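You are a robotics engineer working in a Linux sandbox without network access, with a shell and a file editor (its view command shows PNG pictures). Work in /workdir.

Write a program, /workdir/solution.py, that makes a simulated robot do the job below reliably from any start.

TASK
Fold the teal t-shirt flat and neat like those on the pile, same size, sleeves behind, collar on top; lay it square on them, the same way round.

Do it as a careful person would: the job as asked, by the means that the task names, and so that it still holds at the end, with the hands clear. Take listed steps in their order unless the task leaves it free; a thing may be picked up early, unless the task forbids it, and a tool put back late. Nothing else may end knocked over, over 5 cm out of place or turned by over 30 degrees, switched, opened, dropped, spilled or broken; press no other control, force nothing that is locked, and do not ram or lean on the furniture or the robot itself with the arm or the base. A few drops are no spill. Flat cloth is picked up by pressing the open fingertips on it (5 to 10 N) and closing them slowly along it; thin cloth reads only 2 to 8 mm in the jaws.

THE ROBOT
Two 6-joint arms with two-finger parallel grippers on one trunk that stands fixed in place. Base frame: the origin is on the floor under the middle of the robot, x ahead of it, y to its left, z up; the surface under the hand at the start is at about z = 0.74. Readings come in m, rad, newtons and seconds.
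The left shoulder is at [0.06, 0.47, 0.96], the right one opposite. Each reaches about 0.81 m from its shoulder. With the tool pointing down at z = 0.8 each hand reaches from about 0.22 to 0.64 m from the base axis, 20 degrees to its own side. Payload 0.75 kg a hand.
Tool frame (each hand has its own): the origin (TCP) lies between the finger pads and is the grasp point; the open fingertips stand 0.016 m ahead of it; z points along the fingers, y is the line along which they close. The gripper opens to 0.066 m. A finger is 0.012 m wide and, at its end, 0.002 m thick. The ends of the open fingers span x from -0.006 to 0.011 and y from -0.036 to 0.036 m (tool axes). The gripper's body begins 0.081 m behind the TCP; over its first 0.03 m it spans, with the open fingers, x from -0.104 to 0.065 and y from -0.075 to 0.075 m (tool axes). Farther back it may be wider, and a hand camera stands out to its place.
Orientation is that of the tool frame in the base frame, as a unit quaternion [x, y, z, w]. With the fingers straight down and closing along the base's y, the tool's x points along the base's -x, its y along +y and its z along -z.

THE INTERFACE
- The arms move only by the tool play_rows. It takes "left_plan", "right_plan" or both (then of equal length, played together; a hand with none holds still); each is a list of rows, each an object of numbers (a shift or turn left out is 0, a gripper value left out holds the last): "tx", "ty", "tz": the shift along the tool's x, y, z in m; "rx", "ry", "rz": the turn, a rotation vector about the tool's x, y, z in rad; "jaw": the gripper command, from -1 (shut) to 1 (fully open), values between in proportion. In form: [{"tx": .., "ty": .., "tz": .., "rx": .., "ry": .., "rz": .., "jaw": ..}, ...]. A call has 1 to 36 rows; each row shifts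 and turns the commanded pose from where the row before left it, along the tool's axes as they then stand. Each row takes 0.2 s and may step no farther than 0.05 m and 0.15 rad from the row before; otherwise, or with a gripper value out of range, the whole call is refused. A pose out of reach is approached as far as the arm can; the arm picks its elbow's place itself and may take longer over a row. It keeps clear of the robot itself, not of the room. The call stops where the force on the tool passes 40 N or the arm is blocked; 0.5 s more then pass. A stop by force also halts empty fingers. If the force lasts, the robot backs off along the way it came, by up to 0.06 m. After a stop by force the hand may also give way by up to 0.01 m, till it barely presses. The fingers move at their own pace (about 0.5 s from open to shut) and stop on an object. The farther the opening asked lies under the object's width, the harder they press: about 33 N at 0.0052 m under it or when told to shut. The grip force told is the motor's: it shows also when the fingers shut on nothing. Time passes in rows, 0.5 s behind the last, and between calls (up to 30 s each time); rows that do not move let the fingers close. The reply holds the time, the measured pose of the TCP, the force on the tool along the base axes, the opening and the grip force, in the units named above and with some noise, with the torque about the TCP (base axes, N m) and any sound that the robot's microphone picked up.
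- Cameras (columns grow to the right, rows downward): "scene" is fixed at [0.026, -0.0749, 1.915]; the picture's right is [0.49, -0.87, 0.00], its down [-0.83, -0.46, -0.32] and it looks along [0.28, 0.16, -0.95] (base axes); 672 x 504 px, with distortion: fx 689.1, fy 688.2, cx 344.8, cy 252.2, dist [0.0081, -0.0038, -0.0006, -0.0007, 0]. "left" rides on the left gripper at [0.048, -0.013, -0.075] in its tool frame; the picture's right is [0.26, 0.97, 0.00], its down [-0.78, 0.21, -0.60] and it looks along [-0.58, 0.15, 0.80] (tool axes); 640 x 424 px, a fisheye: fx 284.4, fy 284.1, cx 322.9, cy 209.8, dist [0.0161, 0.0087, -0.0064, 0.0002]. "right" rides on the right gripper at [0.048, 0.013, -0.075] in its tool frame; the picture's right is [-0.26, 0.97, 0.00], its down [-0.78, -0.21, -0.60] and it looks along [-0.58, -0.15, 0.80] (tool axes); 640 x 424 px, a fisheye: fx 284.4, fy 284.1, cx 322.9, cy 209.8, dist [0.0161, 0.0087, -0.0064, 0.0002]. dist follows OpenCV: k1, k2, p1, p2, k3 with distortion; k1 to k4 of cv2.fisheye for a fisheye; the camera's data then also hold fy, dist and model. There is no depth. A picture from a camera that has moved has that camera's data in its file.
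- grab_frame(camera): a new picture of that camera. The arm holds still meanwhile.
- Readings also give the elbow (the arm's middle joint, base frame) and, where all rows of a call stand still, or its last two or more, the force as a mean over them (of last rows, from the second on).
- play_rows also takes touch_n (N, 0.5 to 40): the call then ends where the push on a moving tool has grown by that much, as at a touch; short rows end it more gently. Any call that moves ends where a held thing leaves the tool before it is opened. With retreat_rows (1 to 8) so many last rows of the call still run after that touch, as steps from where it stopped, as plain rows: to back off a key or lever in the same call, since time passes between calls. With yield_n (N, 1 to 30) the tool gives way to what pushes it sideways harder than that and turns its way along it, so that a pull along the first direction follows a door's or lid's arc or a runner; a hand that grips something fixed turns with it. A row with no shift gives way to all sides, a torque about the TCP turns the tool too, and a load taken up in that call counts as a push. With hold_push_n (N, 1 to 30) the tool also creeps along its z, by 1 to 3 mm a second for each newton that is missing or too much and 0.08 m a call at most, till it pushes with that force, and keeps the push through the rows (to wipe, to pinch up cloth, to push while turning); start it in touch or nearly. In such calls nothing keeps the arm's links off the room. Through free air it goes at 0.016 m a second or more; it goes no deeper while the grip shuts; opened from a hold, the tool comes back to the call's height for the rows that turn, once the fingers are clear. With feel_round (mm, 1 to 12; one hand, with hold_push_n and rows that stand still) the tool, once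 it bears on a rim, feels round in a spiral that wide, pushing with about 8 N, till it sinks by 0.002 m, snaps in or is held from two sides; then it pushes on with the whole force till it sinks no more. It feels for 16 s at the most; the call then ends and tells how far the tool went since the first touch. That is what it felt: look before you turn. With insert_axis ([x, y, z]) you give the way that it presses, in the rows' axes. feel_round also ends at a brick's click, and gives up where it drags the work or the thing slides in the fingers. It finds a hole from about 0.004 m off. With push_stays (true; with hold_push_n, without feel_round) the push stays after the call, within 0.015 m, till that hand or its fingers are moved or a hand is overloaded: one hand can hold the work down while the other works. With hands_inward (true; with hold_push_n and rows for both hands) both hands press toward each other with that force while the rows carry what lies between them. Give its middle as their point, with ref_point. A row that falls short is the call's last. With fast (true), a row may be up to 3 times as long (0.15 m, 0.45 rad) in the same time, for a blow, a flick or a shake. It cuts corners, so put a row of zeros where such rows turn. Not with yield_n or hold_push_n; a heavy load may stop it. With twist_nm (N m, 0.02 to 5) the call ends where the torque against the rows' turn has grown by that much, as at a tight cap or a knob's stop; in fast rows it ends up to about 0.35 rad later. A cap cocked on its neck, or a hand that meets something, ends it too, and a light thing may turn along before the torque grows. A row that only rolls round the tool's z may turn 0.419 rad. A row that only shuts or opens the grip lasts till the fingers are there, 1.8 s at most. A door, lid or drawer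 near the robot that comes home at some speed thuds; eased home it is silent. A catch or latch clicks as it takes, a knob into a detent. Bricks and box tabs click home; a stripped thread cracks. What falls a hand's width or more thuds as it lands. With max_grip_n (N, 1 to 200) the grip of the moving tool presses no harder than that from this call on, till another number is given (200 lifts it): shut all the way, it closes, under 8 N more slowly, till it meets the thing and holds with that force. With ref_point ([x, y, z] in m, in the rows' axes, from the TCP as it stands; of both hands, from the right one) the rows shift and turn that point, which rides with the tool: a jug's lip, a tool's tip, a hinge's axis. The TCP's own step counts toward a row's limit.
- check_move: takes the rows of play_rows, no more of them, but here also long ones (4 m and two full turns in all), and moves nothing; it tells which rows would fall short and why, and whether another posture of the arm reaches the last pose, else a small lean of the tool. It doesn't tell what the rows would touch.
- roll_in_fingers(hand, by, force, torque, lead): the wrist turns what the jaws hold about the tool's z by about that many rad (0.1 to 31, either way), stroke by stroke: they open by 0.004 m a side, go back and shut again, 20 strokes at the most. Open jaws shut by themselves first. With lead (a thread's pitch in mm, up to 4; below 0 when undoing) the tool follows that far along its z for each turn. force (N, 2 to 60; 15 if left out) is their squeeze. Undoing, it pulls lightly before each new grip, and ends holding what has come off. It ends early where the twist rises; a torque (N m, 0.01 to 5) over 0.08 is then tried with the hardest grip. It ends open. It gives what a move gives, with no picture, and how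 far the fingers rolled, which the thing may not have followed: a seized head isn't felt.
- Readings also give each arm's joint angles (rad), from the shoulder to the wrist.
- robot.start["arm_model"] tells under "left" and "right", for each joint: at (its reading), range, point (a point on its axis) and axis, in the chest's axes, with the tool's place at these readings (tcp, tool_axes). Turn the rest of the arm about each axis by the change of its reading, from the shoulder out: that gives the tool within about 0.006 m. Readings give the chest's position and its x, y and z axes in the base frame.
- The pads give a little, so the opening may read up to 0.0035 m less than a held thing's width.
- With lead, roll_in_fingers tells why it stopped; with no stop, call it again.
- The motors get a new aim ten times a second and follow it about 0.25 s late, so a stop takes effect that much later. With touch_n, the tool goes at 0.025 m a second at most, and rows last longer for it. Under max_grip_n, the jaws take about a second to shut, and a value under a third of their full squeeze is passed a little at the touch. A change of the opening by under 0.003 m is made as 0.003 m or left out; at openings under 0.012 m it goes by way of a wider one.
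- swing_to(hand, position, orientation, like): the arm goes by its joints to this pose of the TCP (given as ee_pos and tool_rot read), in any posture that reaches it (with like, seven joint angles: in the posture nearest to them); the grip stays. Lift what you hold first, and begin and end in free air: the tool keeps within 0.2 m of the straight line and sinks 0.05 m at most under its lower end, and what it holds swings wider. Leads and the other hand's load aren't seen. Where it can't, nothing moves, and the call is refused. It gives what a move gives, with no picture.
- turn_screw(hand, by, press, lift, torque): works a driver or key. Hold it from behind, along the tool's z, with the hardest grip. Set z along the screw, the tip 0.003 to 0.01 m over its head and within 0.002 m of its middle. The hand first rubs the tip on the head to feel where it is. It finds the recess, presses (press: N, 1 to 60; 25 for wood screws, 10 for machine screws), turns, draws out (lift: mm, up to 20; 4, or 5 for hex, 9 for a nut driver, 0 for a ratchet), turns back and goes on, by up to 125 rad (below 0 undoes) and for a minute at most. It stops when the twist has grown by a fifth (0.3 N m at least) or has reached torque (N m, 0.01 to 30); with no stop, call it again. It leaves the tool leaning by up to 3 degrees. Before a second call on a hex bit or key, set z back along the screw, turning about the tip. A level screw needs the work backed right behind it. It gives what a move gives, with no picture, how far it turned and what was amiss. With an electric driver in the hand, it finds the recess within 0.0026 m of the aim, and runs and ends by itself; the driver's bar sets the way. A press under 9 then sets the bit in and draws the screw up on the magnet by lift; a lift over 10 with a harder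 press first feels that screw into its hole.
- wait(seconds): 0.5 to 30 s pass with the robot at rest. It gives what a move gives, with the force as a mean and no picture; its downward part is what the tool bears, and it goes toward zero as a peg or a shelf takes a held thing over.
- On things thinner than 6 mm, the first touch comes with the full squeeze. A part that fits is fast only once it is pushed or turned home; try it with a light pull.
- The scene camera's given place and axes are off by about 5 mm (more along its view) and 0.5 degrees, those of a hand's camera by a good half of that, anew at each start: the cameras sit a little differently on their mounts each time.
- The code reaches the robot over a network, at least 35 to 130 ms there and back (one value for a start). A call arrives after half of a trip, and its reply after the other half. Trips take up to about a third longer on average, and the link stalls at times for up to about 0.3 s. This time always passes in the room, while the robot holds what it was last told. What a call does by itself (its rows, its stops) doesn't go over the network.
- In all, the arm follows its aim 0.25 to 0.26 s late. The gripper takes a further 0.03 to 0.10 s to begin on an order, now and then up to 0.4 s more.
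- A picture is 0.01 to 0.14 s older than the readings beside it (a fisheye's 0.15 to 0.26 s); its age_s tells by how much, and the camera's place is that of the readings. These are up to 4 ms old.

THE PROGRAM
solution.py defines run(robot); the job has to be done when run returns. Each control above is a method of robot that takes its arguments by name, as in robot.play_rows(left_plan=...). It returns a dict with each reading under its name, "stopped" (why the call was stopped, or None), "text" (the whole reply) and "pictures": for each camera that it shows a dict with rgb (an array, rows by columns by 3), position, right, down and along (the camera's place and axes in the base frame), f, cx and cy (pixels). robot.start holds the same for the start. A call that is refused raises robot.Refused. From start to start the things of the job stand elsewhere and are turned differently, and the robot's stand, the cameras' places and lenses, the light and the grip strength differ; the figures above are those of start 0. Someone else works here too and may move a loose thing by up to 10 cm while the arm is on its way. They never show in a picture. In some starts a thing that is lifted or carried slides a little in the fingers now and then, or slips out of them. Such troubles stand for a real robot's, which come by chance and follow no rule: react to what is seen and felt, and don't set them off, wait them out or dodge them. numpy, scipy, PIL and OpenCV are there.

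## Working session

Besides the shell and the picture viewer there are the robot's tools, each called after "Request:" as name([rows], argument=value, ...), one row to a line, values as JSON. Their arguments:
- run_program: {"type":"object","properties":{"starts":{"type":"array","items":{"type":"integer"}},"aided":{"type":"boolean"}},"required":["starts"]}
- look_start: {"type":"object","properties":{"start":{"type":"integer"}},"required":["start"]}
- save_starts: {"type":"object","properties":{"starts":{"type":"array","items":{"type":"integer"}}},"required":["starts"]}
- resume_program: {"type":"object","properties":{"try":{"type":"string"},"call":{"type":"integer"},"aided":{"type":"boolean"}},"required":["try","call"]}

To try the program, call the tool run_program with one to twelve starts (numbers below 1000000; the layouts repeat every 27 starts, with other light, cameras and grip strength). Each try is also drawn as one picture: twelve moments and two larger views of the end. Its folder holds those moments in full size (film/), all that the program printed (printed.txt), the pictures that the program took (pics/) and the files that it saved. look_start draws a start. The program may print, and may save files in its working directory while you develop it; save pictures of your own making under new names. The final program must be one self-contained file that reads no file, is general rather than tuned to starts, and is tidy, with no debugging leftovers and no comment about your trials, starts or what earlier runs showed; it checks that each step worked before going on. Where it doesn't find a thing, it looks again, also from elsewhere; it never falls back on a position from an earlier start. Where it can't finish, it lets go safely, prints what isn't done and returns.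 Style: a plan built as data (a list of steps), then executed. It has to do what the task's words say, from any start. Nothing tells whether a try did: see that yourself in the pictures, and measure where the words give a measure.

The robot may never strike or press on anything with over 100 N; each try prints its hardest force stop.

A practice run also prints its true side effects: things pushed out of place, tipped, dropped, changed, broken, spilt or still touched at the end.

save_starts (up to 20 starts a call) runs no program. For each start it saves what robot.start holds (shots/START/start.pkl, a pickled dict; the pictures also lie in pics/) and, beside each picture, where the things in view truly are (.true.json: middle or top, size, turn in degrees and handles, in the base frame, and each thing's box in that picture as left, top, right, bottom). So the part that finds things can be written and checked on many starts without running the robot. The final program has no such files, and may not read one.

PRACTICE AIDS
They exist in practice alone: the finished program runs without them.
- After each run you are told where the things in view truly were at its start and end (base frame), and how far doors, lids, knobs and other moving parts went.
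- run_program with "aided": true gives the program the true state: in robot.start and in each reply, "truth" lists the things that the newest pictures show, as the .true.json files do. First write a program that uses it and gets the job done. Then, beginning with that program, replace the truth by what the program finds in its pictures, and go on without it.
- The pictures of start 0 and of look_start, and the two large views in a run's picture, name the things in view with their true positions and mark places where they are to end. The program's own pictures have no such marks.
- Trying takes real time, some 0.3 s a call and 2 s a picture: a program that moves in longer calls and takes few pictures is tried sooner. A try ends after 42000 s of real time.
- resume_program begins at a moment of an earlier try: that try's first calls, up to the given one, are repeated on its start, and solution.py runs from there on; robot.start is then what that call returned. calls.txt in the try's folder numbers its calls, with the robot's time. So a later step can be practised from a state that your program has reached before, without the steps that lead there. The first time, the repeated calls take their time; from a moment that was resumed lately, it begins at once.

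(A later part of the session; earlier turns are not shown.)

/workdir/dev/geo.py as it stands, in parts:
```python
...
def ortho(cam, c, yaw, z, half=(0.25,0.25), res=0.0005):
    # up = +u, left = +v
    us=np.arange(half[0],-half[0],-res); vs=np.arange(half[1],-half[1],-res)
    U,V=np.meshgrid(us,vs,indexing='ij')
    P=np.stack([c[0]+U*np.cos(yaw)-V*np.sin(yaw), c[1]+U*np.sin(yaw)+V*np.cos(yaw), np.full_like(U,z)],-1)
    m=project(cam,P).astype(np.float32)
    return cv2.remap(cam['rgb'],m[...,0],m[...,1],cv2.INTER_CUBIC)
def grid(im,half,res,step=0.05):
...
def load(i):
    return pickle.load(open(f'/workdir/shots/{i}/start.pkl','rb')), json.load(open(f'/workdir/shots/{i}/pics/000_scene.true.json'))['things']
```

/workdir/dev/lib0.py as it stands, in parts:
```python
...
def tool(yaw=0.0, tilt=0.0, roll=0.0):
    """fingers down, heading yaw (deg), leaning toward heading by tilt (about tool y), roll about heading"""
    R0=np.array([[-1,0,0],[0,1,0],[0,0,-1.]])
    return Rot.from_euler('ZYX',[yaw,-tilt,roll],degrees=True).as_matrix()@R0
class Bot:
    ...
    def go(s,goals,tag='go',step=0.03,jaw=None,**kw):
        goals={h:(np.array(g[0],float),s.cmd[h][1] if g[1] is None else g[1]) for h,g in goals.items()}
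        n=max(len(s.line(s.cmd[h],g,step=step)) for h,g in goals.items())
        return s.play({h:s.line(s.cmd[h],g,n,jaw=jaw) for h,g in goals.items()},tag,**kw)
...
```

```bash
cd /workdir; ls runs/004_start1 runs/004_start1/*/; cat runs/004_start1/printed.txt | cut -c1-330; cat runs/004_start1/calls.txt | cut -c1-150 | head -8
```

```text
runs/004_start1:
calls.txt
film
film.png
p01_a_scene.pkl
p02_over_left.pkl
p03_down_left.pkl
p04_down_scene.pkl
p05_closed_left.pkl
p06_closed_scene.pkl
p07_lift_left.pkl
p08_lift_scene.pkl
p09_arc_right.pkl
p10_arc_scene.pkl
p11_arc2_scene.pkl
p12_end_scene.pkl
pics
printed.txt
solution.py

runs/004_start1/film/:
00_0s.png
01_4s.png
02_9s.png
03_13s.png
04_18s.png
05_20s.png
06_20s.png
07_22s.png
08_25s.png
09_31s.png
10_31s.png
11_31s.png

runs/004_start1/pics/:
000_left.json
000_left.png
000_right.json
000_right.png
000_scene.json
000_scene.png
004_scene.json
004_scene.png
006_left.json
006_left.png
014_left.json
014_left.png
015_scene.json
015_scene.png
017_left.json
017_left.png
018_scene.json
018_scene.png
020_left.json
020_left.png
021_scene.json
021_scene.png
023_right.json
023_right.png
024_scene.json
024_scene.png
026_scene.json
026_scene.png
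031_scene.json
031_scene.png
['stopped', 'text', 'clock', 'left_ee_pos', 'left_tool_rot', 'left_contact_force', 'left_ft_torque', 'left_gripper_width', 'left_grip_force', 'left_joint angles', 'left_elbow', 'right_ee_pos', 'right_tool_rot', 'right_contact_force', 'right_ft_torque', 'right_gripper_width', 'right_grip_force', 'right_joint angles', 'right_elbow
away           t=2.3 real=1 l p=[0.3498 0.3582 0.948 ] dp=[-0.2 -1.8 -2. ] dr=[-0.2  0.8 -0. ] F=[4.5, -2.7, 0.1] w=0.0659 g=0.0 stop=None
away           t=2.3 real=1 r p=[ 0.3001 -0.3573  0.9502] dp=[0.1 2.7 0.2] dr=[ 0.3  0.3 -0.1] F=[4.1, 2.6, 0.4] w=0.0659 g=0.0 stop=None
     | left joints allow a turn about the tool's z of: [3.316, -2.618] | right joints allow a turn about the tool's z of: [2.618, -3.491]
clock: 2.3
left_ee_pos: [0.3498, 0.3582, 0.948]
left_tool_rot: [0.0, 1.0, -0.002, -0.007]
left_contact_force: [4.5, -2.7, 0.1]
left_ft_torque: [0.09, 0.17, -0.05]
left_gripper_width: 0.0659
left_grip_force: 0.0
left_joint angles: [0.363, -0.077, 0.0, 2.044, 0.009, 1.187, 0.36]
left_elbow: [0.0942, 0.4571, 1.2642]
right_ee_pos: [0.3001, -0.3573, 0.9502]
right_tool_rot: [0.001, 1.0, 0.003, -0.003]
right_contact_force: [4.1, 2.6, 0.4]
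right_ft_torque: [-0.08, 0.14, -0.02]
right_gripper_width: 0.0659
right_grip_force: 0.0
right_joint angles: [0.435, -0.232, 0.0, 2.199, 0.007, 1.178, 0.431]
right_elbow: [0.0499, -0.4749, 1.2662]
left joints allow a turn about the tool's z of: [3.316, -2.618]
right joints allow a turn about the tool's z of: [2.618, -3.491]
chest position: [-0.0002, 0.0001, 0.9601]
chest axes: [[1.0, 0.0, 0.0], [0.0, 1.0, 0.0], [0.0, 0.0, 1.0]]
[]
still          t=3.2 real=2 l p=[0.3497 0.3583 0.9479] dp=[-0.3 -1.7 -2.1] dr=[-0.2  0.8 -0. ] F=[4.6, -1.3, 0.4] w=0.0659 g=0.1 stop=None
still          t=3.2 real=2 r p=[ 0.3    -0.3578  0.9505] dp=[0.  2.2 0.5] dr=[0.2 0.2 0. ] F=[3.8, 2.2, -0.6] w=0.0659 g=0.1 stop=None
     | left joints allow a turn about the tool's z of: [3.316, -2.618] | right joints allow a turn about the tool's z of: [2.618, -3.491]
still          t=4.2 real=2 l p=[0.3496 0.3583 0.9479] dp=[-0.4 -1.7 -2.1] dr=[-0.2  0.8  0.1] F=[3.5, -1.8, 0.1] w=0.0659 g=0.0 stop=None
still          t=4.2 real=2 r p=[ 0.2999 -0.358   0.9505] dp=[-0.1  2.   0.5] dr=[0.2 0.2 0. ] F=[4.2, 1.9, 1.0] w=0.0659 g=0.0 stop=None
     | left joints allow a turn about the tool's z of: [3.316, -2.618] | right joints allow a turn about the tool's z of: [2.618, -3.491]
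   truth a {'centre': [0.375, 0.033, 0.742], 'top_z': 0.749, 'own_corners': [[0.194, -0.104, 0.742], [0.191, 0.165, 0.745], [0.46, 0.243, 0.743], [0.465, -0.175, 0.743]], 'lies_open': 1.0, 'neck': [0.535, 0.035, 0.742]}
over           t=6.4 real=4 l p=[0.4481 0.2053 0.8007] dp=[-1.9  0.3  0.7] dr=[-0.1  0.7  0.1] F=[-4.6, 2.8, 1.4] w=0.0659 g=0.0 stop=None
     | left joints allow a turn about the tool's z of: [3.665, -2.443]
   truth over {'centre': [0.375, 0.033, 0.742], 'top_z': 0.749, 'own_corners': [[0.194, -0.104, 0.742], [0.191, 0.165, 0.745], [0.46, 0.243, 0.743], [0.465, -0.175, 0.743]], 'lies_open': 1.0, 'neck': [0.535, 0.035, 0.742]}
down0.775      t=8.3 real=5 l p=[0.4505 0.2035 0.7788] dp=[ 0.5 -1.5  3.8] dr=[-0.3  0.3  0.2] F=[-2.2, 1.3, 1.9] w=0.0659 g=0.0 stop=None
     | left joints allow a turn about the tool's z of: [3.665, -2.443]
down0.765      t=9.4 real=6 l p=[0.4516 0.2029 0.7692] dp=[ 1.6 -2.1  4.2] dr=[-0.5  0.1  0.2] F=[0.8, 0.0, 2.2] w=0.0659 g=0.0 stop=None
     | left joints allow a turn about the tool's z of: [3.665, -2.443]
down0.760      t=10.4 real=8 l p=[0.4515 0.2027 0.7651] dp=[ 1.5 -2.3  5.1] dr=[-0.5  0.2  0.2] F=[-0.9, 0.2, 2.4] w=0.0659 g=0.0 stop=None
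     | left joints allow a turn about the tool's z of: [3.665, -2.443]
down0.755      t=11.3 real=11 l p=[0.4518 0.2024 0.7607] dp=[ 1.8 -2.6  5.7] dr=[-0.5  0.   0.2] F=[1.7, 0.3, 2.3] w=0.0659 g=0.1 stop=None
     | left joints allow a turn about the tool's z of: [3.665, -2.443]
down0.750      t=12.3 real=16 l p=[0.452  0.2024 0.7595] dp=[ 2.  -2.6  9.5] dr=[-0.5 -0.1  0.3] F=[-3.5, 2.0, 11.5] w=0.0659 g=0.1 stop=None
     | left joints allow a turn about the tool's z of: [3.665, -2.443]
down0.745      t=13.3 real=22 l p=[0.4533 0.2017 0.7591] dp=[ 3.3 -3.3 14.1] dr=[-0.7 -0.3  0.7] F=[-6.6, 4.1, 19.5] w=0.0659 g=0.0 stop=None
     | left joints allow a turn about the tool's z of: [3.665, -2.443]
   truth down {'centre': [0.375, 0.033, 0.742], 'top_z': 0.748, 'own_corners': [[0.194, -0.104, 0.742], [0.191, 0.165, 0.744], [0.461, 0.242, 0.741], [0.465, -0.175, 0.743]], 'lies_open': 1.0, 'neck': [0.535, 0.035, 0.742]}
   truth down {'centre': [0.375, 0.033, 0.742], 'top_z': 0.748, 'own_corners': [[0.194, -0.104, 0.742], [0.191, 0.165, 0.744], [0.461, 0.242, 0.741], [0.465, -0.175, 0.743]], 'lies_open': 1.0, 'neck': [0.535, 0.035, 0.742]}
close          t=18.0 real=53 l p=[0.4535 0.2003 0.7571] dp=[ 3.5 -4.7 12.1] dr=[-0.7 -0.5  0.1] F=[-3.2, 2.2, 9.0] w=0.003 g=33.0 stop=None
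     | left joints allow a turn about the tool's z of: [3.665, -2.443]
clock: 18.0
left_ee_pos: [0.4535, 0.2003, 0.7571]
left_tool_rot: [-0.001, 1.0, -0.006, 0.004]
left_contact_force: [-3.2, 2.2, 9.0]
left_mean force: [-1.98, 1.5, 8.08]
left_ft_torque: [-0.12, -0.11, 0.01]
left_gripper_width: 0.003
left_grip_force: 33.0
left_joint angles: [0.599, 0.717, 0.0, 1.539, 0.007, 0.871, 0.593]
left_elbow: [0.2601, 0.334, 1.147]
right_ee_pos: [0.299, -0.3585, 0.9499]
right_tool_rot: [0.0, 1.0, 0.002, -0.002]
right_contact_force: [1.2, 0.3, 0.1]
right_mean force: [2.36, 1.03, -0.26]
right_ft_torque: [-0.01, 0.07, -0.02]
right_gripper_width: 0.0659
right_grip_force: 0.0
right_joint angles: [0.435, -0.237, 0.0, 2.204, 0.003, 1.176, 0.431]
right_elbow: [0.049, -0.475, 1.2662]
left joints allow a turn about the tool's z of: [3.665, -2.443]
chest position: [-0.0003, 0.0001, 0.9601]
chest axes: [[1.0, 0.0, 0.0001], [0.0, 1.0, 0.0], [-0.0001, 0.0, 1.0]]
   truth closed {'centre': [0.378, 0.041, 0.743], 'top_z': 0.761, 'own_corners': [[0.2, -0.097, 0.742], [0.194, 0.172, 0.743], [0.458, 0.208, 0.741], [0.47, -0.164, 0.742]], 'lies_open': 1.0, 'neck': [0.536, 0.048, 0.742]}
   truth closed {'centre': [0.378, 0.041, 0.743], 'top_z': 0.761, 'own_corners': [[0.2, -0.097, 0.742], [0.194, 0.172, 0.743], [0.458, 0.208, 0.741], [0.47, -0.164, 0.742]], 'lies_open': 1.0, 'neck': [0.536, 0.048, 0.742]}
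lift           t=19.9 real=65 l p=[0.4474 0.1921 0.823 ] dp=[-2.6  2.1 -7. ] dr=[0.6 1.6 0.3] F=[0.6, 0.4, -3.3] w=0.003 g=33.5 stop=None
     | left joints allow a turn about the tool's z of: [3.665, -2.443]
   truth lift {'centre': [0.377, 0.044, 0.752], 'top_z': 0.825, 'own_corners': [[0.202, -0.095, 0.743], [0.194, 0.174, 0.744], [0.449, 0.198, 0.802], [0.477, -0.156, 0.743]], 'lies_open': 0.99, 'neck': [0.533, 0.058, 0.742]}
   truth lift {'centre': [0.377, 0.044, 0.752], 'top_z': 0.825, 'own_corners': [[0.202, -0.095, 0.743], [0.194, 0.174, 0.744], [0.449, 0.198, 0.802], [0.477, -0.156, 0.743]], 'lies_open': 0.99, 'neck': [0.533, 0.058, 0.742]}
arc            t=22.3 real=78 l p=[0.45   0.0783 0.8748] dp=[ 0.  -1.7  4.8] dr=[0.  0.3 0.1] F=[-5.8, 5.9, -0.3] w=0.003 g=33.3 stop=None
     | left joints allow a turn about the tool's z of: [3.84, -2.269]
   truth arc {'centre': [0.381, 0.025, 0.762], 'top_z': 0.876, 'own_corners': [[0.201, -0.09, 0.743], [0.234, 0.176, 0.747], [0.45, 0.083, 0.854], [0.477, -0.157, 0.742]], 'lies_open': 0.78, 'neck': [0.534, 0.057, 0.742]}
   truth arc {'centre': [0.381, 0.025, 0.762], 'top_z': 0.876, 'own_corners': [[0.201, -0.09, 0.743], [0.234, 0.175, 0.747], [0.45, 0.083, 0.854], [0.477, -0.157, 0.742]], 'lies_open': 0.78, 'neck': [0.534, 0.057, 0.742]}
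arc2           t=24.8 real=91 l p=[0.4445 0.0118 0.7841] dp=[-5.5 11.8  4.1] dr=[ 0.9  0.9 -0.3] F=[6.6, -8.6, -3.0] w=0.003 g=32.8 stop=None
     | left hand out of reach, approached as far as the arm can: row 8 (row 8: joint 2 at its end (1 is at the shoulder); short by 0.004 m and 0.0 rad) | left joints allow a turn about the tool's z of: [3.84, -2.094]
   truth arc2 {'centre': [0.38, 0.012, 0.747], 'top_z': 0.782, 'own_corners': [[0.201, -0.09, 0.743], [0.25, 0.168, 0.744], [0.44, 0.012, 0.76], [0.477, -0.157, 0.743]], 'lies_open': 0.74, 'neck': [0.534, 0.057, 0.742]}
open           t=26.2 real=99 l p=[0.4505 0.0124 0.7949] dp=[ 0.5 12.4 14.9] dr=[0.2 0.2 0.2] F=[-3.6, 4.4, -0.8] w=0.033 g=0.0 stop=None
     | left joints allow a turn about the tool's z of: [3.84, -2.094]
up             t=27.2 real=100 l p=[0.4478 0.0129 0.8249] dp=[ -2.2  12.9 -55.1] dr=[ 0.6  0.6 -0.1] F=[-1.6, 1.6, -1.0] w=0.033 g=0.1 stop=None
     | left hand out of reach, approached as far as the arm can: row 2 (row 2: joint 2 at its end (1 is at the shoulder); short by 0.012 m and 0.0 rad) | left joints allow a turn about the tool's z of: [3.84, -2.094]
away           t=30.5 real=101 l p=[0.3497 0.3694 0.9   ] dp=[ -0.3   9.4 -50. ] dr=[-0.7  0.1 -0.1] F=[3.7, -0.9, -1.4] w=0.033 g=0.0 stop=None
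     | left joints allow a turn about the tool's z of: [3.316, -2.618]
   truth end {'centre': [0.38, 0.012, 0.747], 'top_z': 0.783, 'own_corners': [[0.201, -0.09, 0.743], [0.25, 0.168, 0.744], [0.446, 0.017, 0.756], [0.477, -0.157, 0.743]], 'lies_open': 0.74, 'neck': [0.534, 0.057, 0.742]}
1 2.3 s play_rows
2 3.2 s play_rows
3 4.2 s play_rows
4 4.2 s grab_frame
5 6.4 s play_rows
6 6.5 s grab_frame
7 8.3 s play_rows
8 9.4 s play_rows
```

View /workdir/runs/004_start1/film.png

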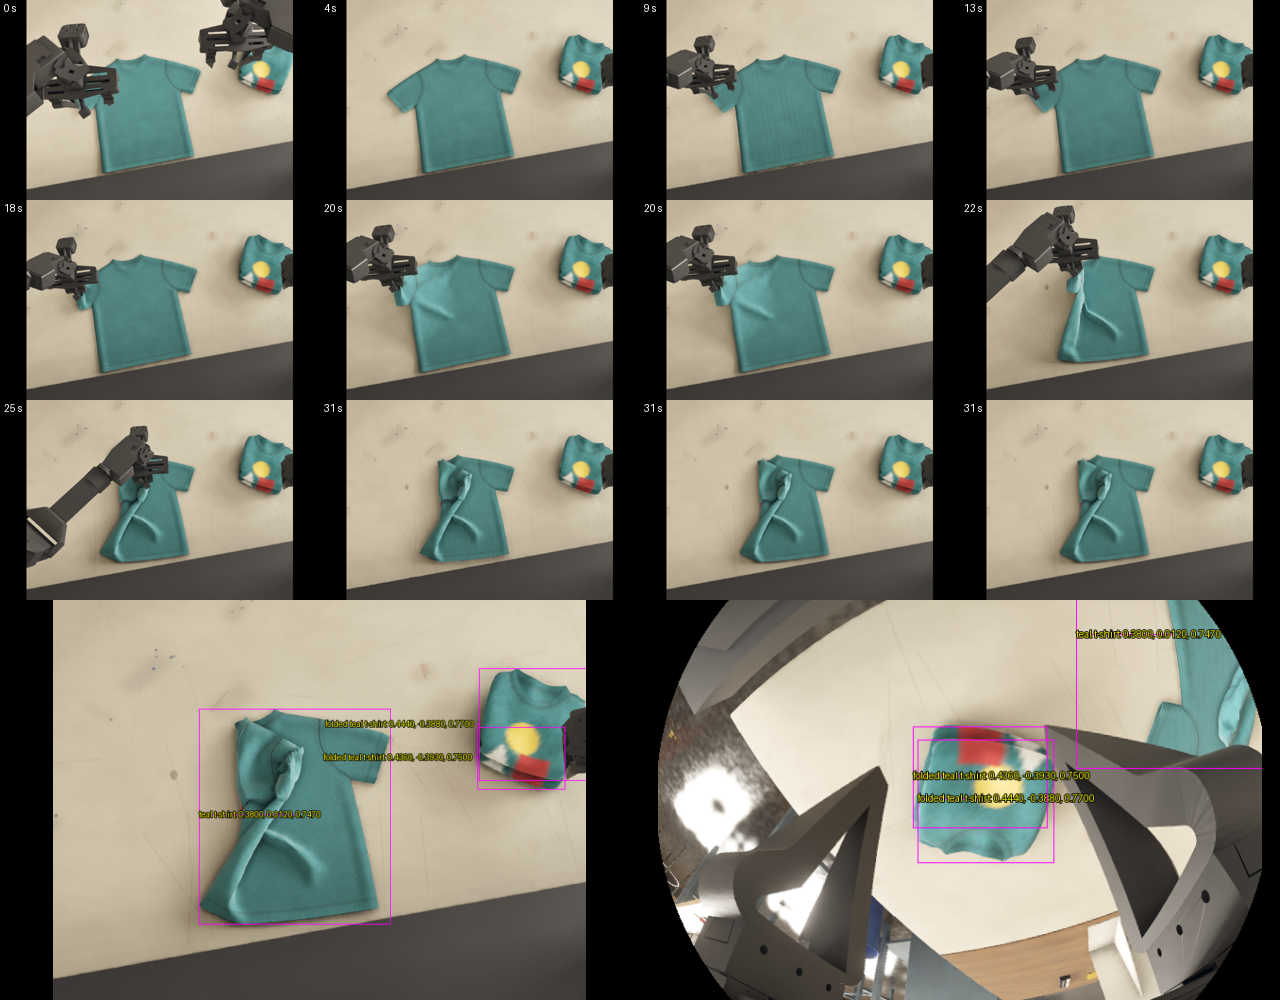

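```bash
cd /workdir; cat > dev/mont.py <<'EOF'
import sys,glob,cv2,numpy as np,os
def mont(files,out,cols=3,w=660):
    ims=[]
    for f in files:
        im=cv2.imread(f); im=cv2.resize(im,(w,int(im.shape[0]*w/im.shape[1])),interpolation=cv2.INTER_AREA)
        cv2.putText(im,os.path.basename(f)[:-4],(5,20),0,0.6,(0,0,255),2); ims.append(im)
    h=max(i.shape[0] for i in ims); ims=[np.pad(i,((0,h-i.shape[0]),(0,0),(0,0))) for i in ims]
    while len(ims)%cols: ims.append(ims[0]*0)
    cv2.imwrite(out,np.vstack([np.hstack(ims[i:i+cols]) for i in range(0,len(ims),cols)]))
if __name__=='__main__':
    mont(sys.argv[2:],'/workdir/pics/m.png',int(sys.argv[1]))
EOF
cd runs/004_start1/pics; python3 /workdir/dev/mont.py 3 006_left.png 014_left.png 017_left.png 020_left.png 023_right.png 031_scene.png
```

```text
(no output)
```

View /workdir/pics/m.png

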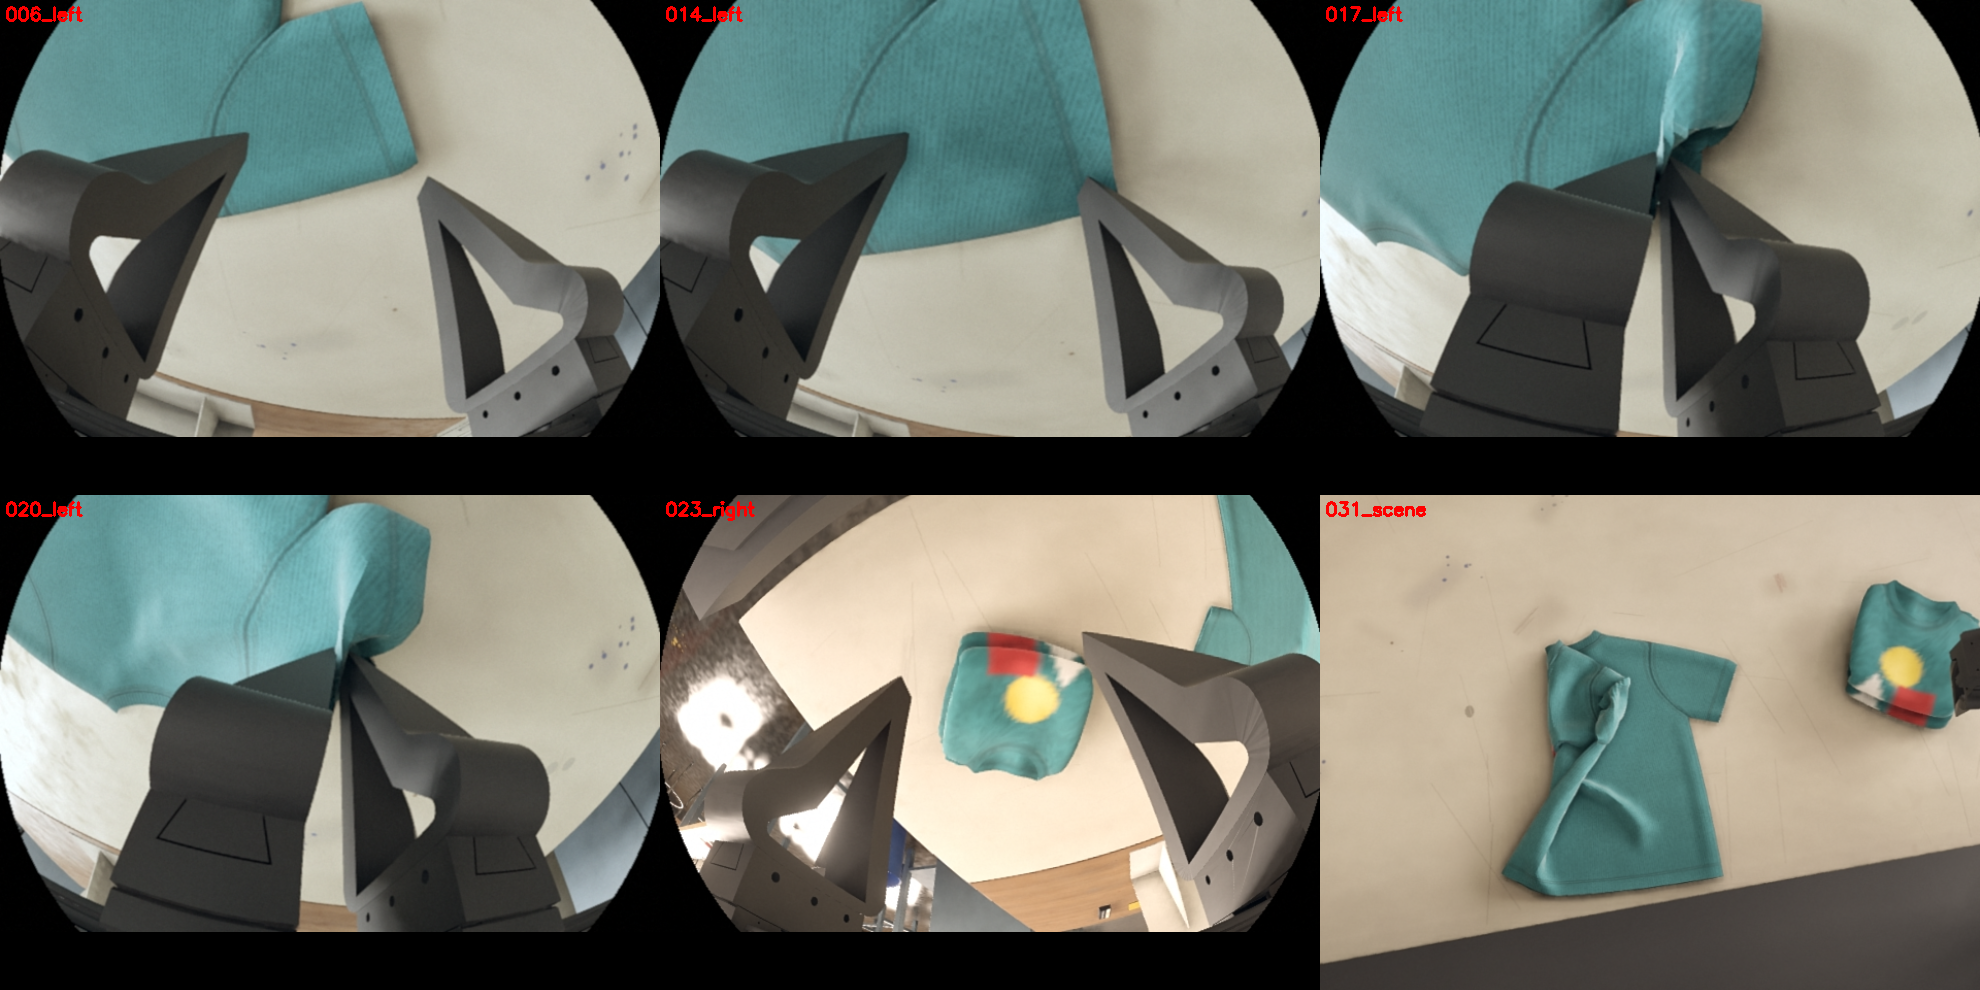

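```bash
cd /workdir/dev; python3 -c "
from geo import *
ims=[]
for i in (2,9,11,13,14,15,24,0,7,4,5,20):
    s,t=load(i)
    im=grid(ortho(s['pictures']['scene'],(0,0),0,0.74,(0.8,0.7),0.002),(0.8,0.7),0.002,0.1)[:420]
    cv2.putText(im,str(i),(600,60),0,1.2,(255,255,0),3); ims.append(im)
cv2.imwrite('../pics/m.png',np.vstack([np.hstack(ims[r*3:r*3+3]) for r in range(4)])[...,::-1])
"
```

```text
(no output)
```

View /workdir/pics/m.png

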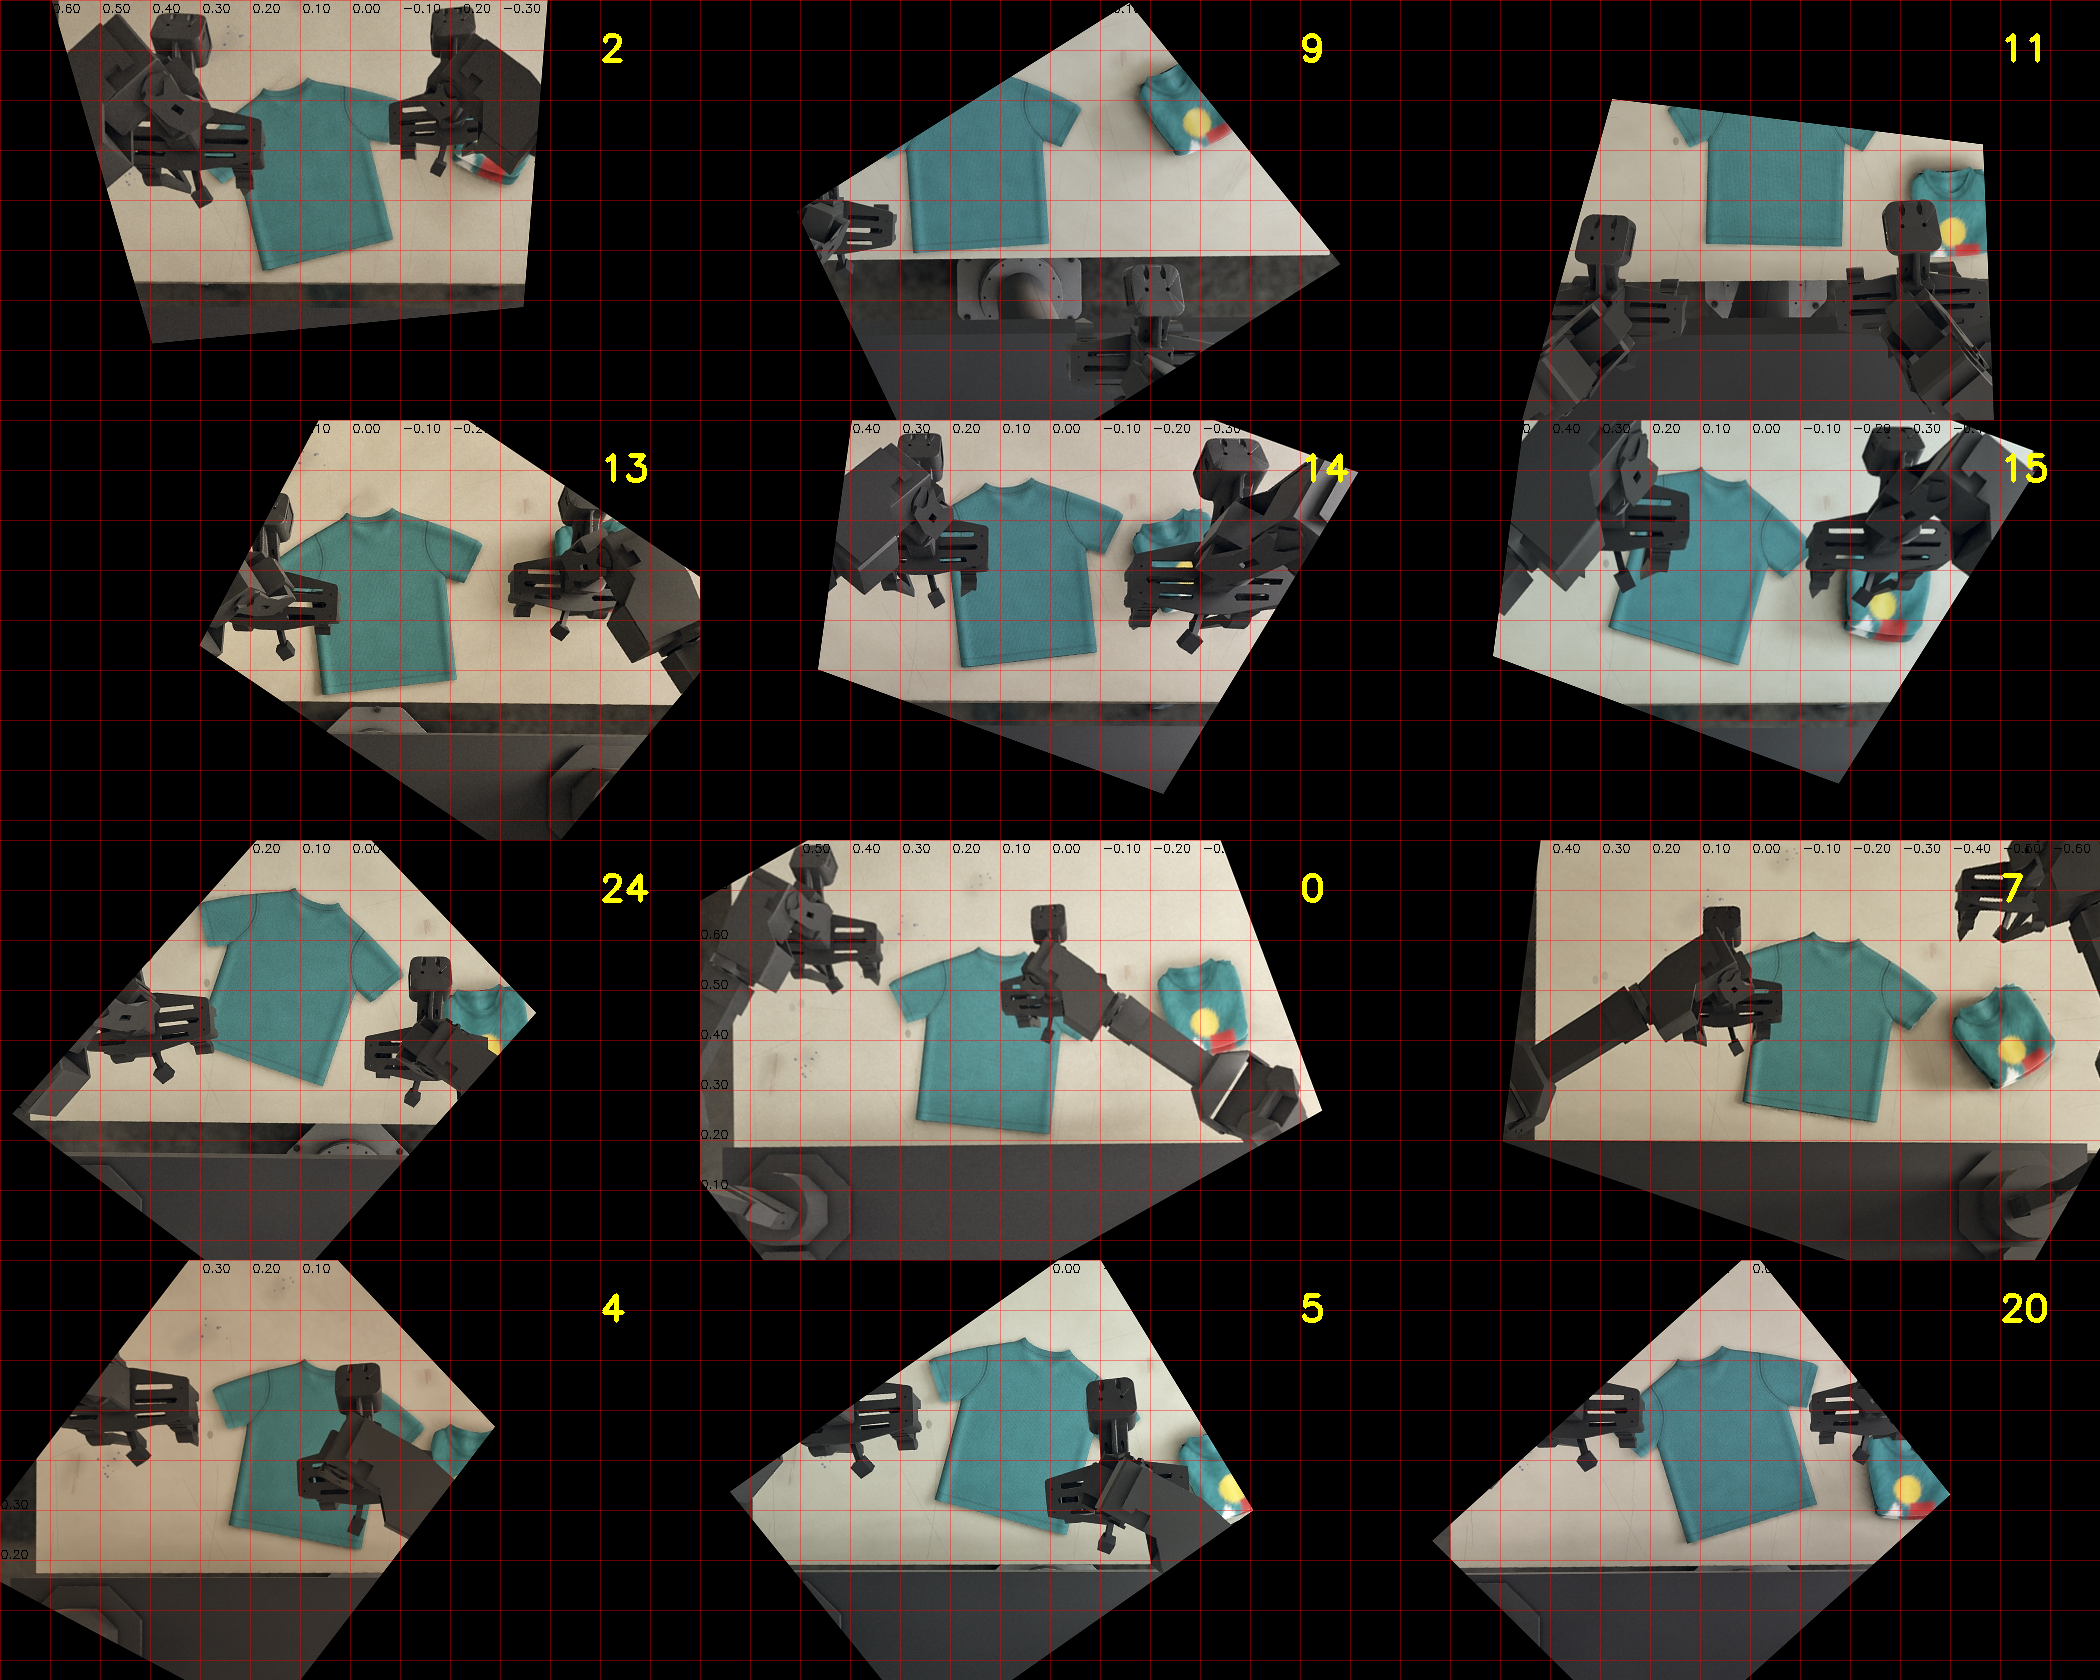

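Request:
save_starts(starts=[48,75,102,129,156,183,36,63,38,45,46,33,43,70,97,124])

```text
shots/48: start.pkl, pics/000_scene.true.json, pics/000_right.true.json, pics/000_left.true.json
shots/75: start.pkl, pics/000_scene.true.json, pics/000_right.true.json, pics/000_left.true.json
shots/102: start.pkl, pics/000_scene.true.json, pics/000_right.true.json, pics/000_left.true.json
shots/129: start.pkl, pics/000_scene.true.json, pics/000_right.true.json, pics/000_left.true.json
shots/156: start.pkl, pics/000_scene.true.json, pics/000_right.true.json, pics/000_left.true.json
shots/183: start.pkl, pics/000_scene.true.json, pics/000_right.true.json, pics/000_left.true.json
shots/36: start.pkl, pics/000_scene.true.json, pics/000_right.true.json, pics/000_left.true.json
shots/63: start.pkl, pics/000_scene.true.json, pics/000_right.true.json, pics/000_left.true.json
shots/38: start.pkl, pics/000_scene.true.json, pics/000_right.true.json, pics/000_left.true.json
shots/45: start.pkl, pics/000_scene.true.json, pics/000_right.true.json, pics/000_left.true.json
shots/46: start.pkl, pics/000_scene.true.json, pics/000_right.true.json, pics/000_left.true.json
shots/33: start.pkl, pics/000_scene.true.json, pics/000_right.true.json, pics/000_left.true.json
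shots/43: start.pkl, pics/000_scene.true.json, pics/000_right.true.json, pics/000_left.true.json
shots/70: start.pkl, pics/000_scene.true.json, pics/000_right.true.json, pics/000_left.true.json
shots/97: start.pkl, pics/000_scene.true.json, pics/000_right.true.json, pics/000_left.true.json
shots/124: start.pkl, pics/000_scene.true.json, pics/000_right.true.json, pics/000_left.true.json
```

```bash
cd /workdir/dev; cat > e2.py <<'EOF'
def run(robot):
    b=Bot(robot)
    b.go({'left':([0.35,0.36,0.95],tool()),'right':([0.35,-0.2,0.95],tool())},'away')
    def chk(h,p,R,tag):
        up=(np.array(p)+[0.03,0,0.12],R)
        rows=b.rows(h,[(up[0],R,None),(np.array(p),R,None)])
        r=robot.check_move(**{h+'_plan':rows})
        print(tag,p,'|',r['text'].replace('\n',' / ')[:330], [k for k in r if k not in b.last])
    for x in (0.27,0.25,0.23,0.21,0.19):
        chk('right',[x,-0.1,0.756],tool(0),'h0')
    for x in (0.27,0.25,0.23,0.21):
        chk('right',[x,0.1,0.756],tool(90,25),'h90t25')
    for x in (0.29,0.27,0.25,0.23):
        chk('right',[x,0.1,0.756],tool(45,25),'h45t25')
    for x in (0.23,0.21,0.19):
        chk('right',[x,-0.1,0.756],tool(0,-20),'h0t-20')
    for x in (0.5,0.53,0.56,0.59):
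        chk('right',[x,0.03,0.77],tool(45,45),'h45t45')
    for x in (0.56,0.59,0.62):
        chk('right',[x,0.03,0.79],tool(45,60),'h45t60')
EOF
cat lib0.py e2.py > ../solution.py
```

```text
(no output)
```

Request:
run_program(starts=[21], aided=true)

```text
start 21: the program ran to its end; ended at 4 s after 24 calls; force stops 0; side effects: none; picture: runs/006_start21/film.png
truly, at the start (base frame, m): teal t-shirt middle [0.453, 0.015, 0.742], its own corners (two of the hem, then the upper outer ends) [[0.277, -0.128, 0.742], [0.264, 0.141, 0.745], [0.53, 0.228, 0.743], [0.55, -0.19, 0.743]], the middle of its top edge [0.613, 0.023, 0.742], 100% lying open; folded teal t-shirt middle [0.457, -0.418, 0.77], turned -117.0 degrees; folded teal t-shirt middle [0.45, -0.426, 0.75], turned -119.0 degrees
truly, at the end (base frame, m): teal t-shirt middle [0.453, 0.015, 0.742], its own corners (two of the hem, then the upper outer ends) [[0.277, -0.128, 0.742], [0.264, 0.141, 0.745], [0.53, 0.228, 0.743], [0.55, -0.19, 0.743]], the middle of its top edge [0.613, 0.023, 0.742], 100% lying open; folded teal t-shirt middle [0.457, -0.418, 0.77], turned -117.0 degrees; folded teal t-shirt middle [0.45, -0.426, 0.75], turned -119.0 degrees
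 turned by [0.0, 0.262, 0.0] rad about the base axes) ['right hand would fall short']
h90t25 [0.27, 0.1, 0.756] | every row is in reach ['every row is in reach']
h90t25 [0.25, 0.1, 0.756] | every row is in reach ['every row is in reach']
h90t25 [0.23, 0.1, 0.756] | right hand would fall short: row 2 (row 2: the arm would meet the robot's body; short by 0.018 m and 0.0 rad; no clear posture reaches the last pose from here; it does with the tool turned by [-0.192, 0.175, 0.07] rad about the base axes) ['right hand would fall short']
h90t25 [0.21, 0.1, 0.756] | right hand would fall short: row 2 (row 2: the arm would meet the robot's body; short by 0.062 m and 0.0 rad; no clear posture reaches the last pose from here; it does with the tool turned by [0.0, 0.471, 0.227] rad about the base axes) ['right hand would fall short']
h45t25 [0.29, 0.1, 0.756] | every row is in reach ['every row is in reach']
h45t25 [0.27, 0.1, 0.756] | every row is in reach ['every row is in reach']
h45t25 [0.25, 0.1, 0.756] | right hand would fall short: row 2 (row 2: the arm would meet the robot's body; short by 0.017 m and 0.0 rad; no clear posture reaches the last pose from here; it does with the tool turned by [-0.017, 0.244, 0.087] rad about the base axes) ['right hand would fall short']
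h45t25 [0.23, 0.1, 0.756] | right hand would fall short: row 2 (row 2: the arm would meet the robot's body; short by 0.048 m and 0.0 rad; no clear posture reaches the last pose from here; it does with the tool turned by [-0.035, 0.506, 0.157] rad about the base axes) ['right hand would fall short']
h0t-20 [0.23, -0.1, 0.756] | every row is in reach ['every row is in reach']
h0t-20 [0.21, -0.1, 0.756] | every row is in reach ['every row is in reach']
h0t-20 [0.19, -0.1, 0.756] | every row is in reach ['every row is in reach']
h45t45 [0.5, 0.03, 0.77] | every row is in reach ['every row is in reach']
h45t45 [0.53, 0.03, 0.77] | every row is in reach ['every row is in reach']
h45t45 [0.56, 0.03, 0.77] | every row is in reach ['every row is in reach']
h45t45 [0.59, 0.03, 0.77] | right hand would fall short: row 1 (row 1: joint 2 at its end (1 is at the shoulder); short by 0.015 m and 0.035 rad; another posture of the arm reaches the last pose) ['right hand would fall short']
h45t60 [0.56, 0.03, 0.79] | every row is in reach ['every row is in reach']
h45t60 [0.59, 0.03, 0.79] | every row is in reach ['every row is in reach']
h45t60 [0.62, 0.03, 0.79] | every row is in reach ['every row is in reach']
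```

```bash
cd /workdir/dev; head -8 ../runs/006_start21/printed.txt | cut -c1-250; python3 -c "
from geo import *
for i in (21,48,75,102,9,36,63,11,38,18,45,19,46,6,33,16,43,70):
    s,t=load(i); c=s['pictures']['scene']; print(i,c['position'],c['along'],c['f'],t[0]['centre'],t[0]['neck'], s['right_ee_pos'])
"; cd ../shots; python3 ../dev/mont.py 3 48/pics/000_scene.png 36/pics/000_scene.png 63/pics/000_scene.png 9/pics/000_left.png 9/pics/000_right.png 38/pics/000_right.png 4/pics/000_right.png 6/pics/000_right.png 26/pics/000_left.png
```

```text
away           t=2.4 real=1 l p=[0.3498 0.3581 0.948 ] dp=[-0.2 -1.9 -2. ] dr=[-0.2  0.5  0.1] F=[4.0, -2.2, -0.1] w=0.066 g=0.1 stop=None
away           t=2.4 real=1 r p=[ 0.352  -0.1999  0.9476] dp=[ 2.   0.1 -2.4] dr=[-0.5  0.2  0. ] F=[3.8, 5.5, 1.6] w=0.066 g=0.0 stop=None
     | left joints allow a turn about the tool's z of: [3.316, -2.618] | right joints allow a turn about the tool's z of: [2.269, -3.665]
h0 [0.27, -0.1, 0.756] | every row is in reach ['every row is in reach']
h0 [0.25, -0.1, 0.756] | every row is in reach ['every row is in reach']
h0 [0.23, -0.1, 0.756] | every row is in reach ['every row is in reach']
h0 [0.21, -0.1, 0.756] | right hand would fall short: row 2 (row 2: the arm would meet the robot's body; short by 0.008 m and 0.0 rad; no clear posture reaches the last pose from here; it does with the tool turned by [-0.192, 0.192, 0.0] rad about th
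h0 [0.19, -0.1, 0.756] | right hand would fall short: row 2 (row 2: the arm would meet the robot's body; short by 0.035 m and 0.0 rad; no clear posture reaches the last pose from here; it does with the tool turned by [0.0, 0.262, 0.0] rad about the b
21 [ 0.1335 -0.0483  1.5853] [ 0.2585 -0.0138 -0.9659] 689.1 [0.453, 0.015, 0.742] [0.613, 0.023, 0.742] [0.4108, -0.2353, 1.0235]
48 [ 0.1576 -0.0663  1.5701] [ 0.2394  0.1161 -0.9639] 689.1 [0.453, 0.015, 0.742] [0.613, 0.023, 0.742] [0.3294, -0.1268, 1.0157]
75 [ 0.5245 -0.1824  1.5749] [-0.3044  0.2884 -0.9078] 689.1 [0.453, 0.015, 0.742] [0.613, 0.023, 0.742] [0.4431, -0.2585, 0.9827]
102 [ 0.1151 -0.0207  1.5684] [ 0.3009  0.02   -0.9535] 689.1 [0.453, 0.015, 0.742] [0.613, 0.023, 0.742] [0.3764, -0.179, 0.9829]
9 [0.504  0.1356 1.5939] [-0.2041 -0.1282 -0.9705] 689.1 [0.489, 0.145, 0.742] [0.649, 0.155, 0.742] [0.2852, -0.041, 1.0497]
36 [0.2794 0.0849 1.5694] [ 0.2005 -0.0168 -0.9795] 689.1 [0.489, 0.145, 0.742] [0.649, 0.155, 0.742] [0.341, -0.0881, 1.0228]
63 [0.1605 0.0512 1.5472] [ 0.399   0.0288 -0.9165] 689.1 [0.489, 0.145, 0.742] [0.649, 0.155, 0.742] [0.4003, -0.1136, 0.9662]
11 [ 0.5439 -0.0826  1.5569] [-0.3229  0.0394 -0.9456] 689.1 [0.49, -0.061, 0.742] [0.65, -0.066, 0.742] [0.3577, -0.2145, 1.0486]
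38 [ 0.5162 -0.1548  1.5763] [-0.2643  0.1755 -0.9483] 689.1 [0.49, -0.061, 0.742] [0.65, -0.066, 0.742] [0.4241, -0.3087, 0.9898]
18 [0.5007 0.1016 1.5426] [-0.3755 -0.1519 -0.9143] 689.1 [0.399, 0.023, 0.742] [0.558, 0.043, 0.742] [0.2806, -0.0659, 0.9458]
45 [0.0135 0.0848 1.5454] [ 0.3744 -0.1523 -0.9147] 689.1 [0.399, 0.023, 0.742] [0.558, 0.043, 0.742] [0.2677, -0.1079, 1.0757]
19 [ 0.3608 -0.0197  1.5799] [-0.1388  0.0878 -0.9864] 689.1 [0.426, 0.073, 0.742] [0.586, 0.069, 0.742] [0.3392, -0.095, 0.9793]
46 [ 0.1616 -0.1496  1.5565] [ 0.2685  0.263  -0.9267] 689.1 [0.426, 0.073, 0.742] [0.586, 0.069, 0.742] [0.3981, -0.1208, 0.9658]
6 [ 0.2072 -0.012   1.5889] [ 0.1808  0.1386 -0.9737] 689.1 [0.467, 0.061, 0.742] [0.627, 0.065, 0.742] [0.3243, -0.1375, 1.025]
33 [ 0.044  -0.0324  1.5431] [ 0.4233  0.0888 -0.9016] 689.1 [0.467, 0.061, 0.742] [0.627, 0.065, 0.742] [0.2746, -0.0866, 1.0696]
16 [0.1657 0.1885 1.5574] [ 0.2835 -0.2442 -0.9274] 689.1 [0.444, 0.004, 0.742] [0.604, -0.008, 0.742] [0.3847, -0.159, 0.9667]
43 [0.122  0.254  1.5698] [ 0.3543 -0.2639 -0.8971] 689.1 [0.444, 0.004, 0.742] [0.604, -0.008, 0.742] [0.2792, -0.0716, 1.0341]
70 [0.5107 0.154  1.5467] [-0.3094 -0.2428 -0.9194] 689.1 [0.444, 0.004, 0.742] [0.604, -0.008, 0.742] [0.3275, -0.1301, 1.009]
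```

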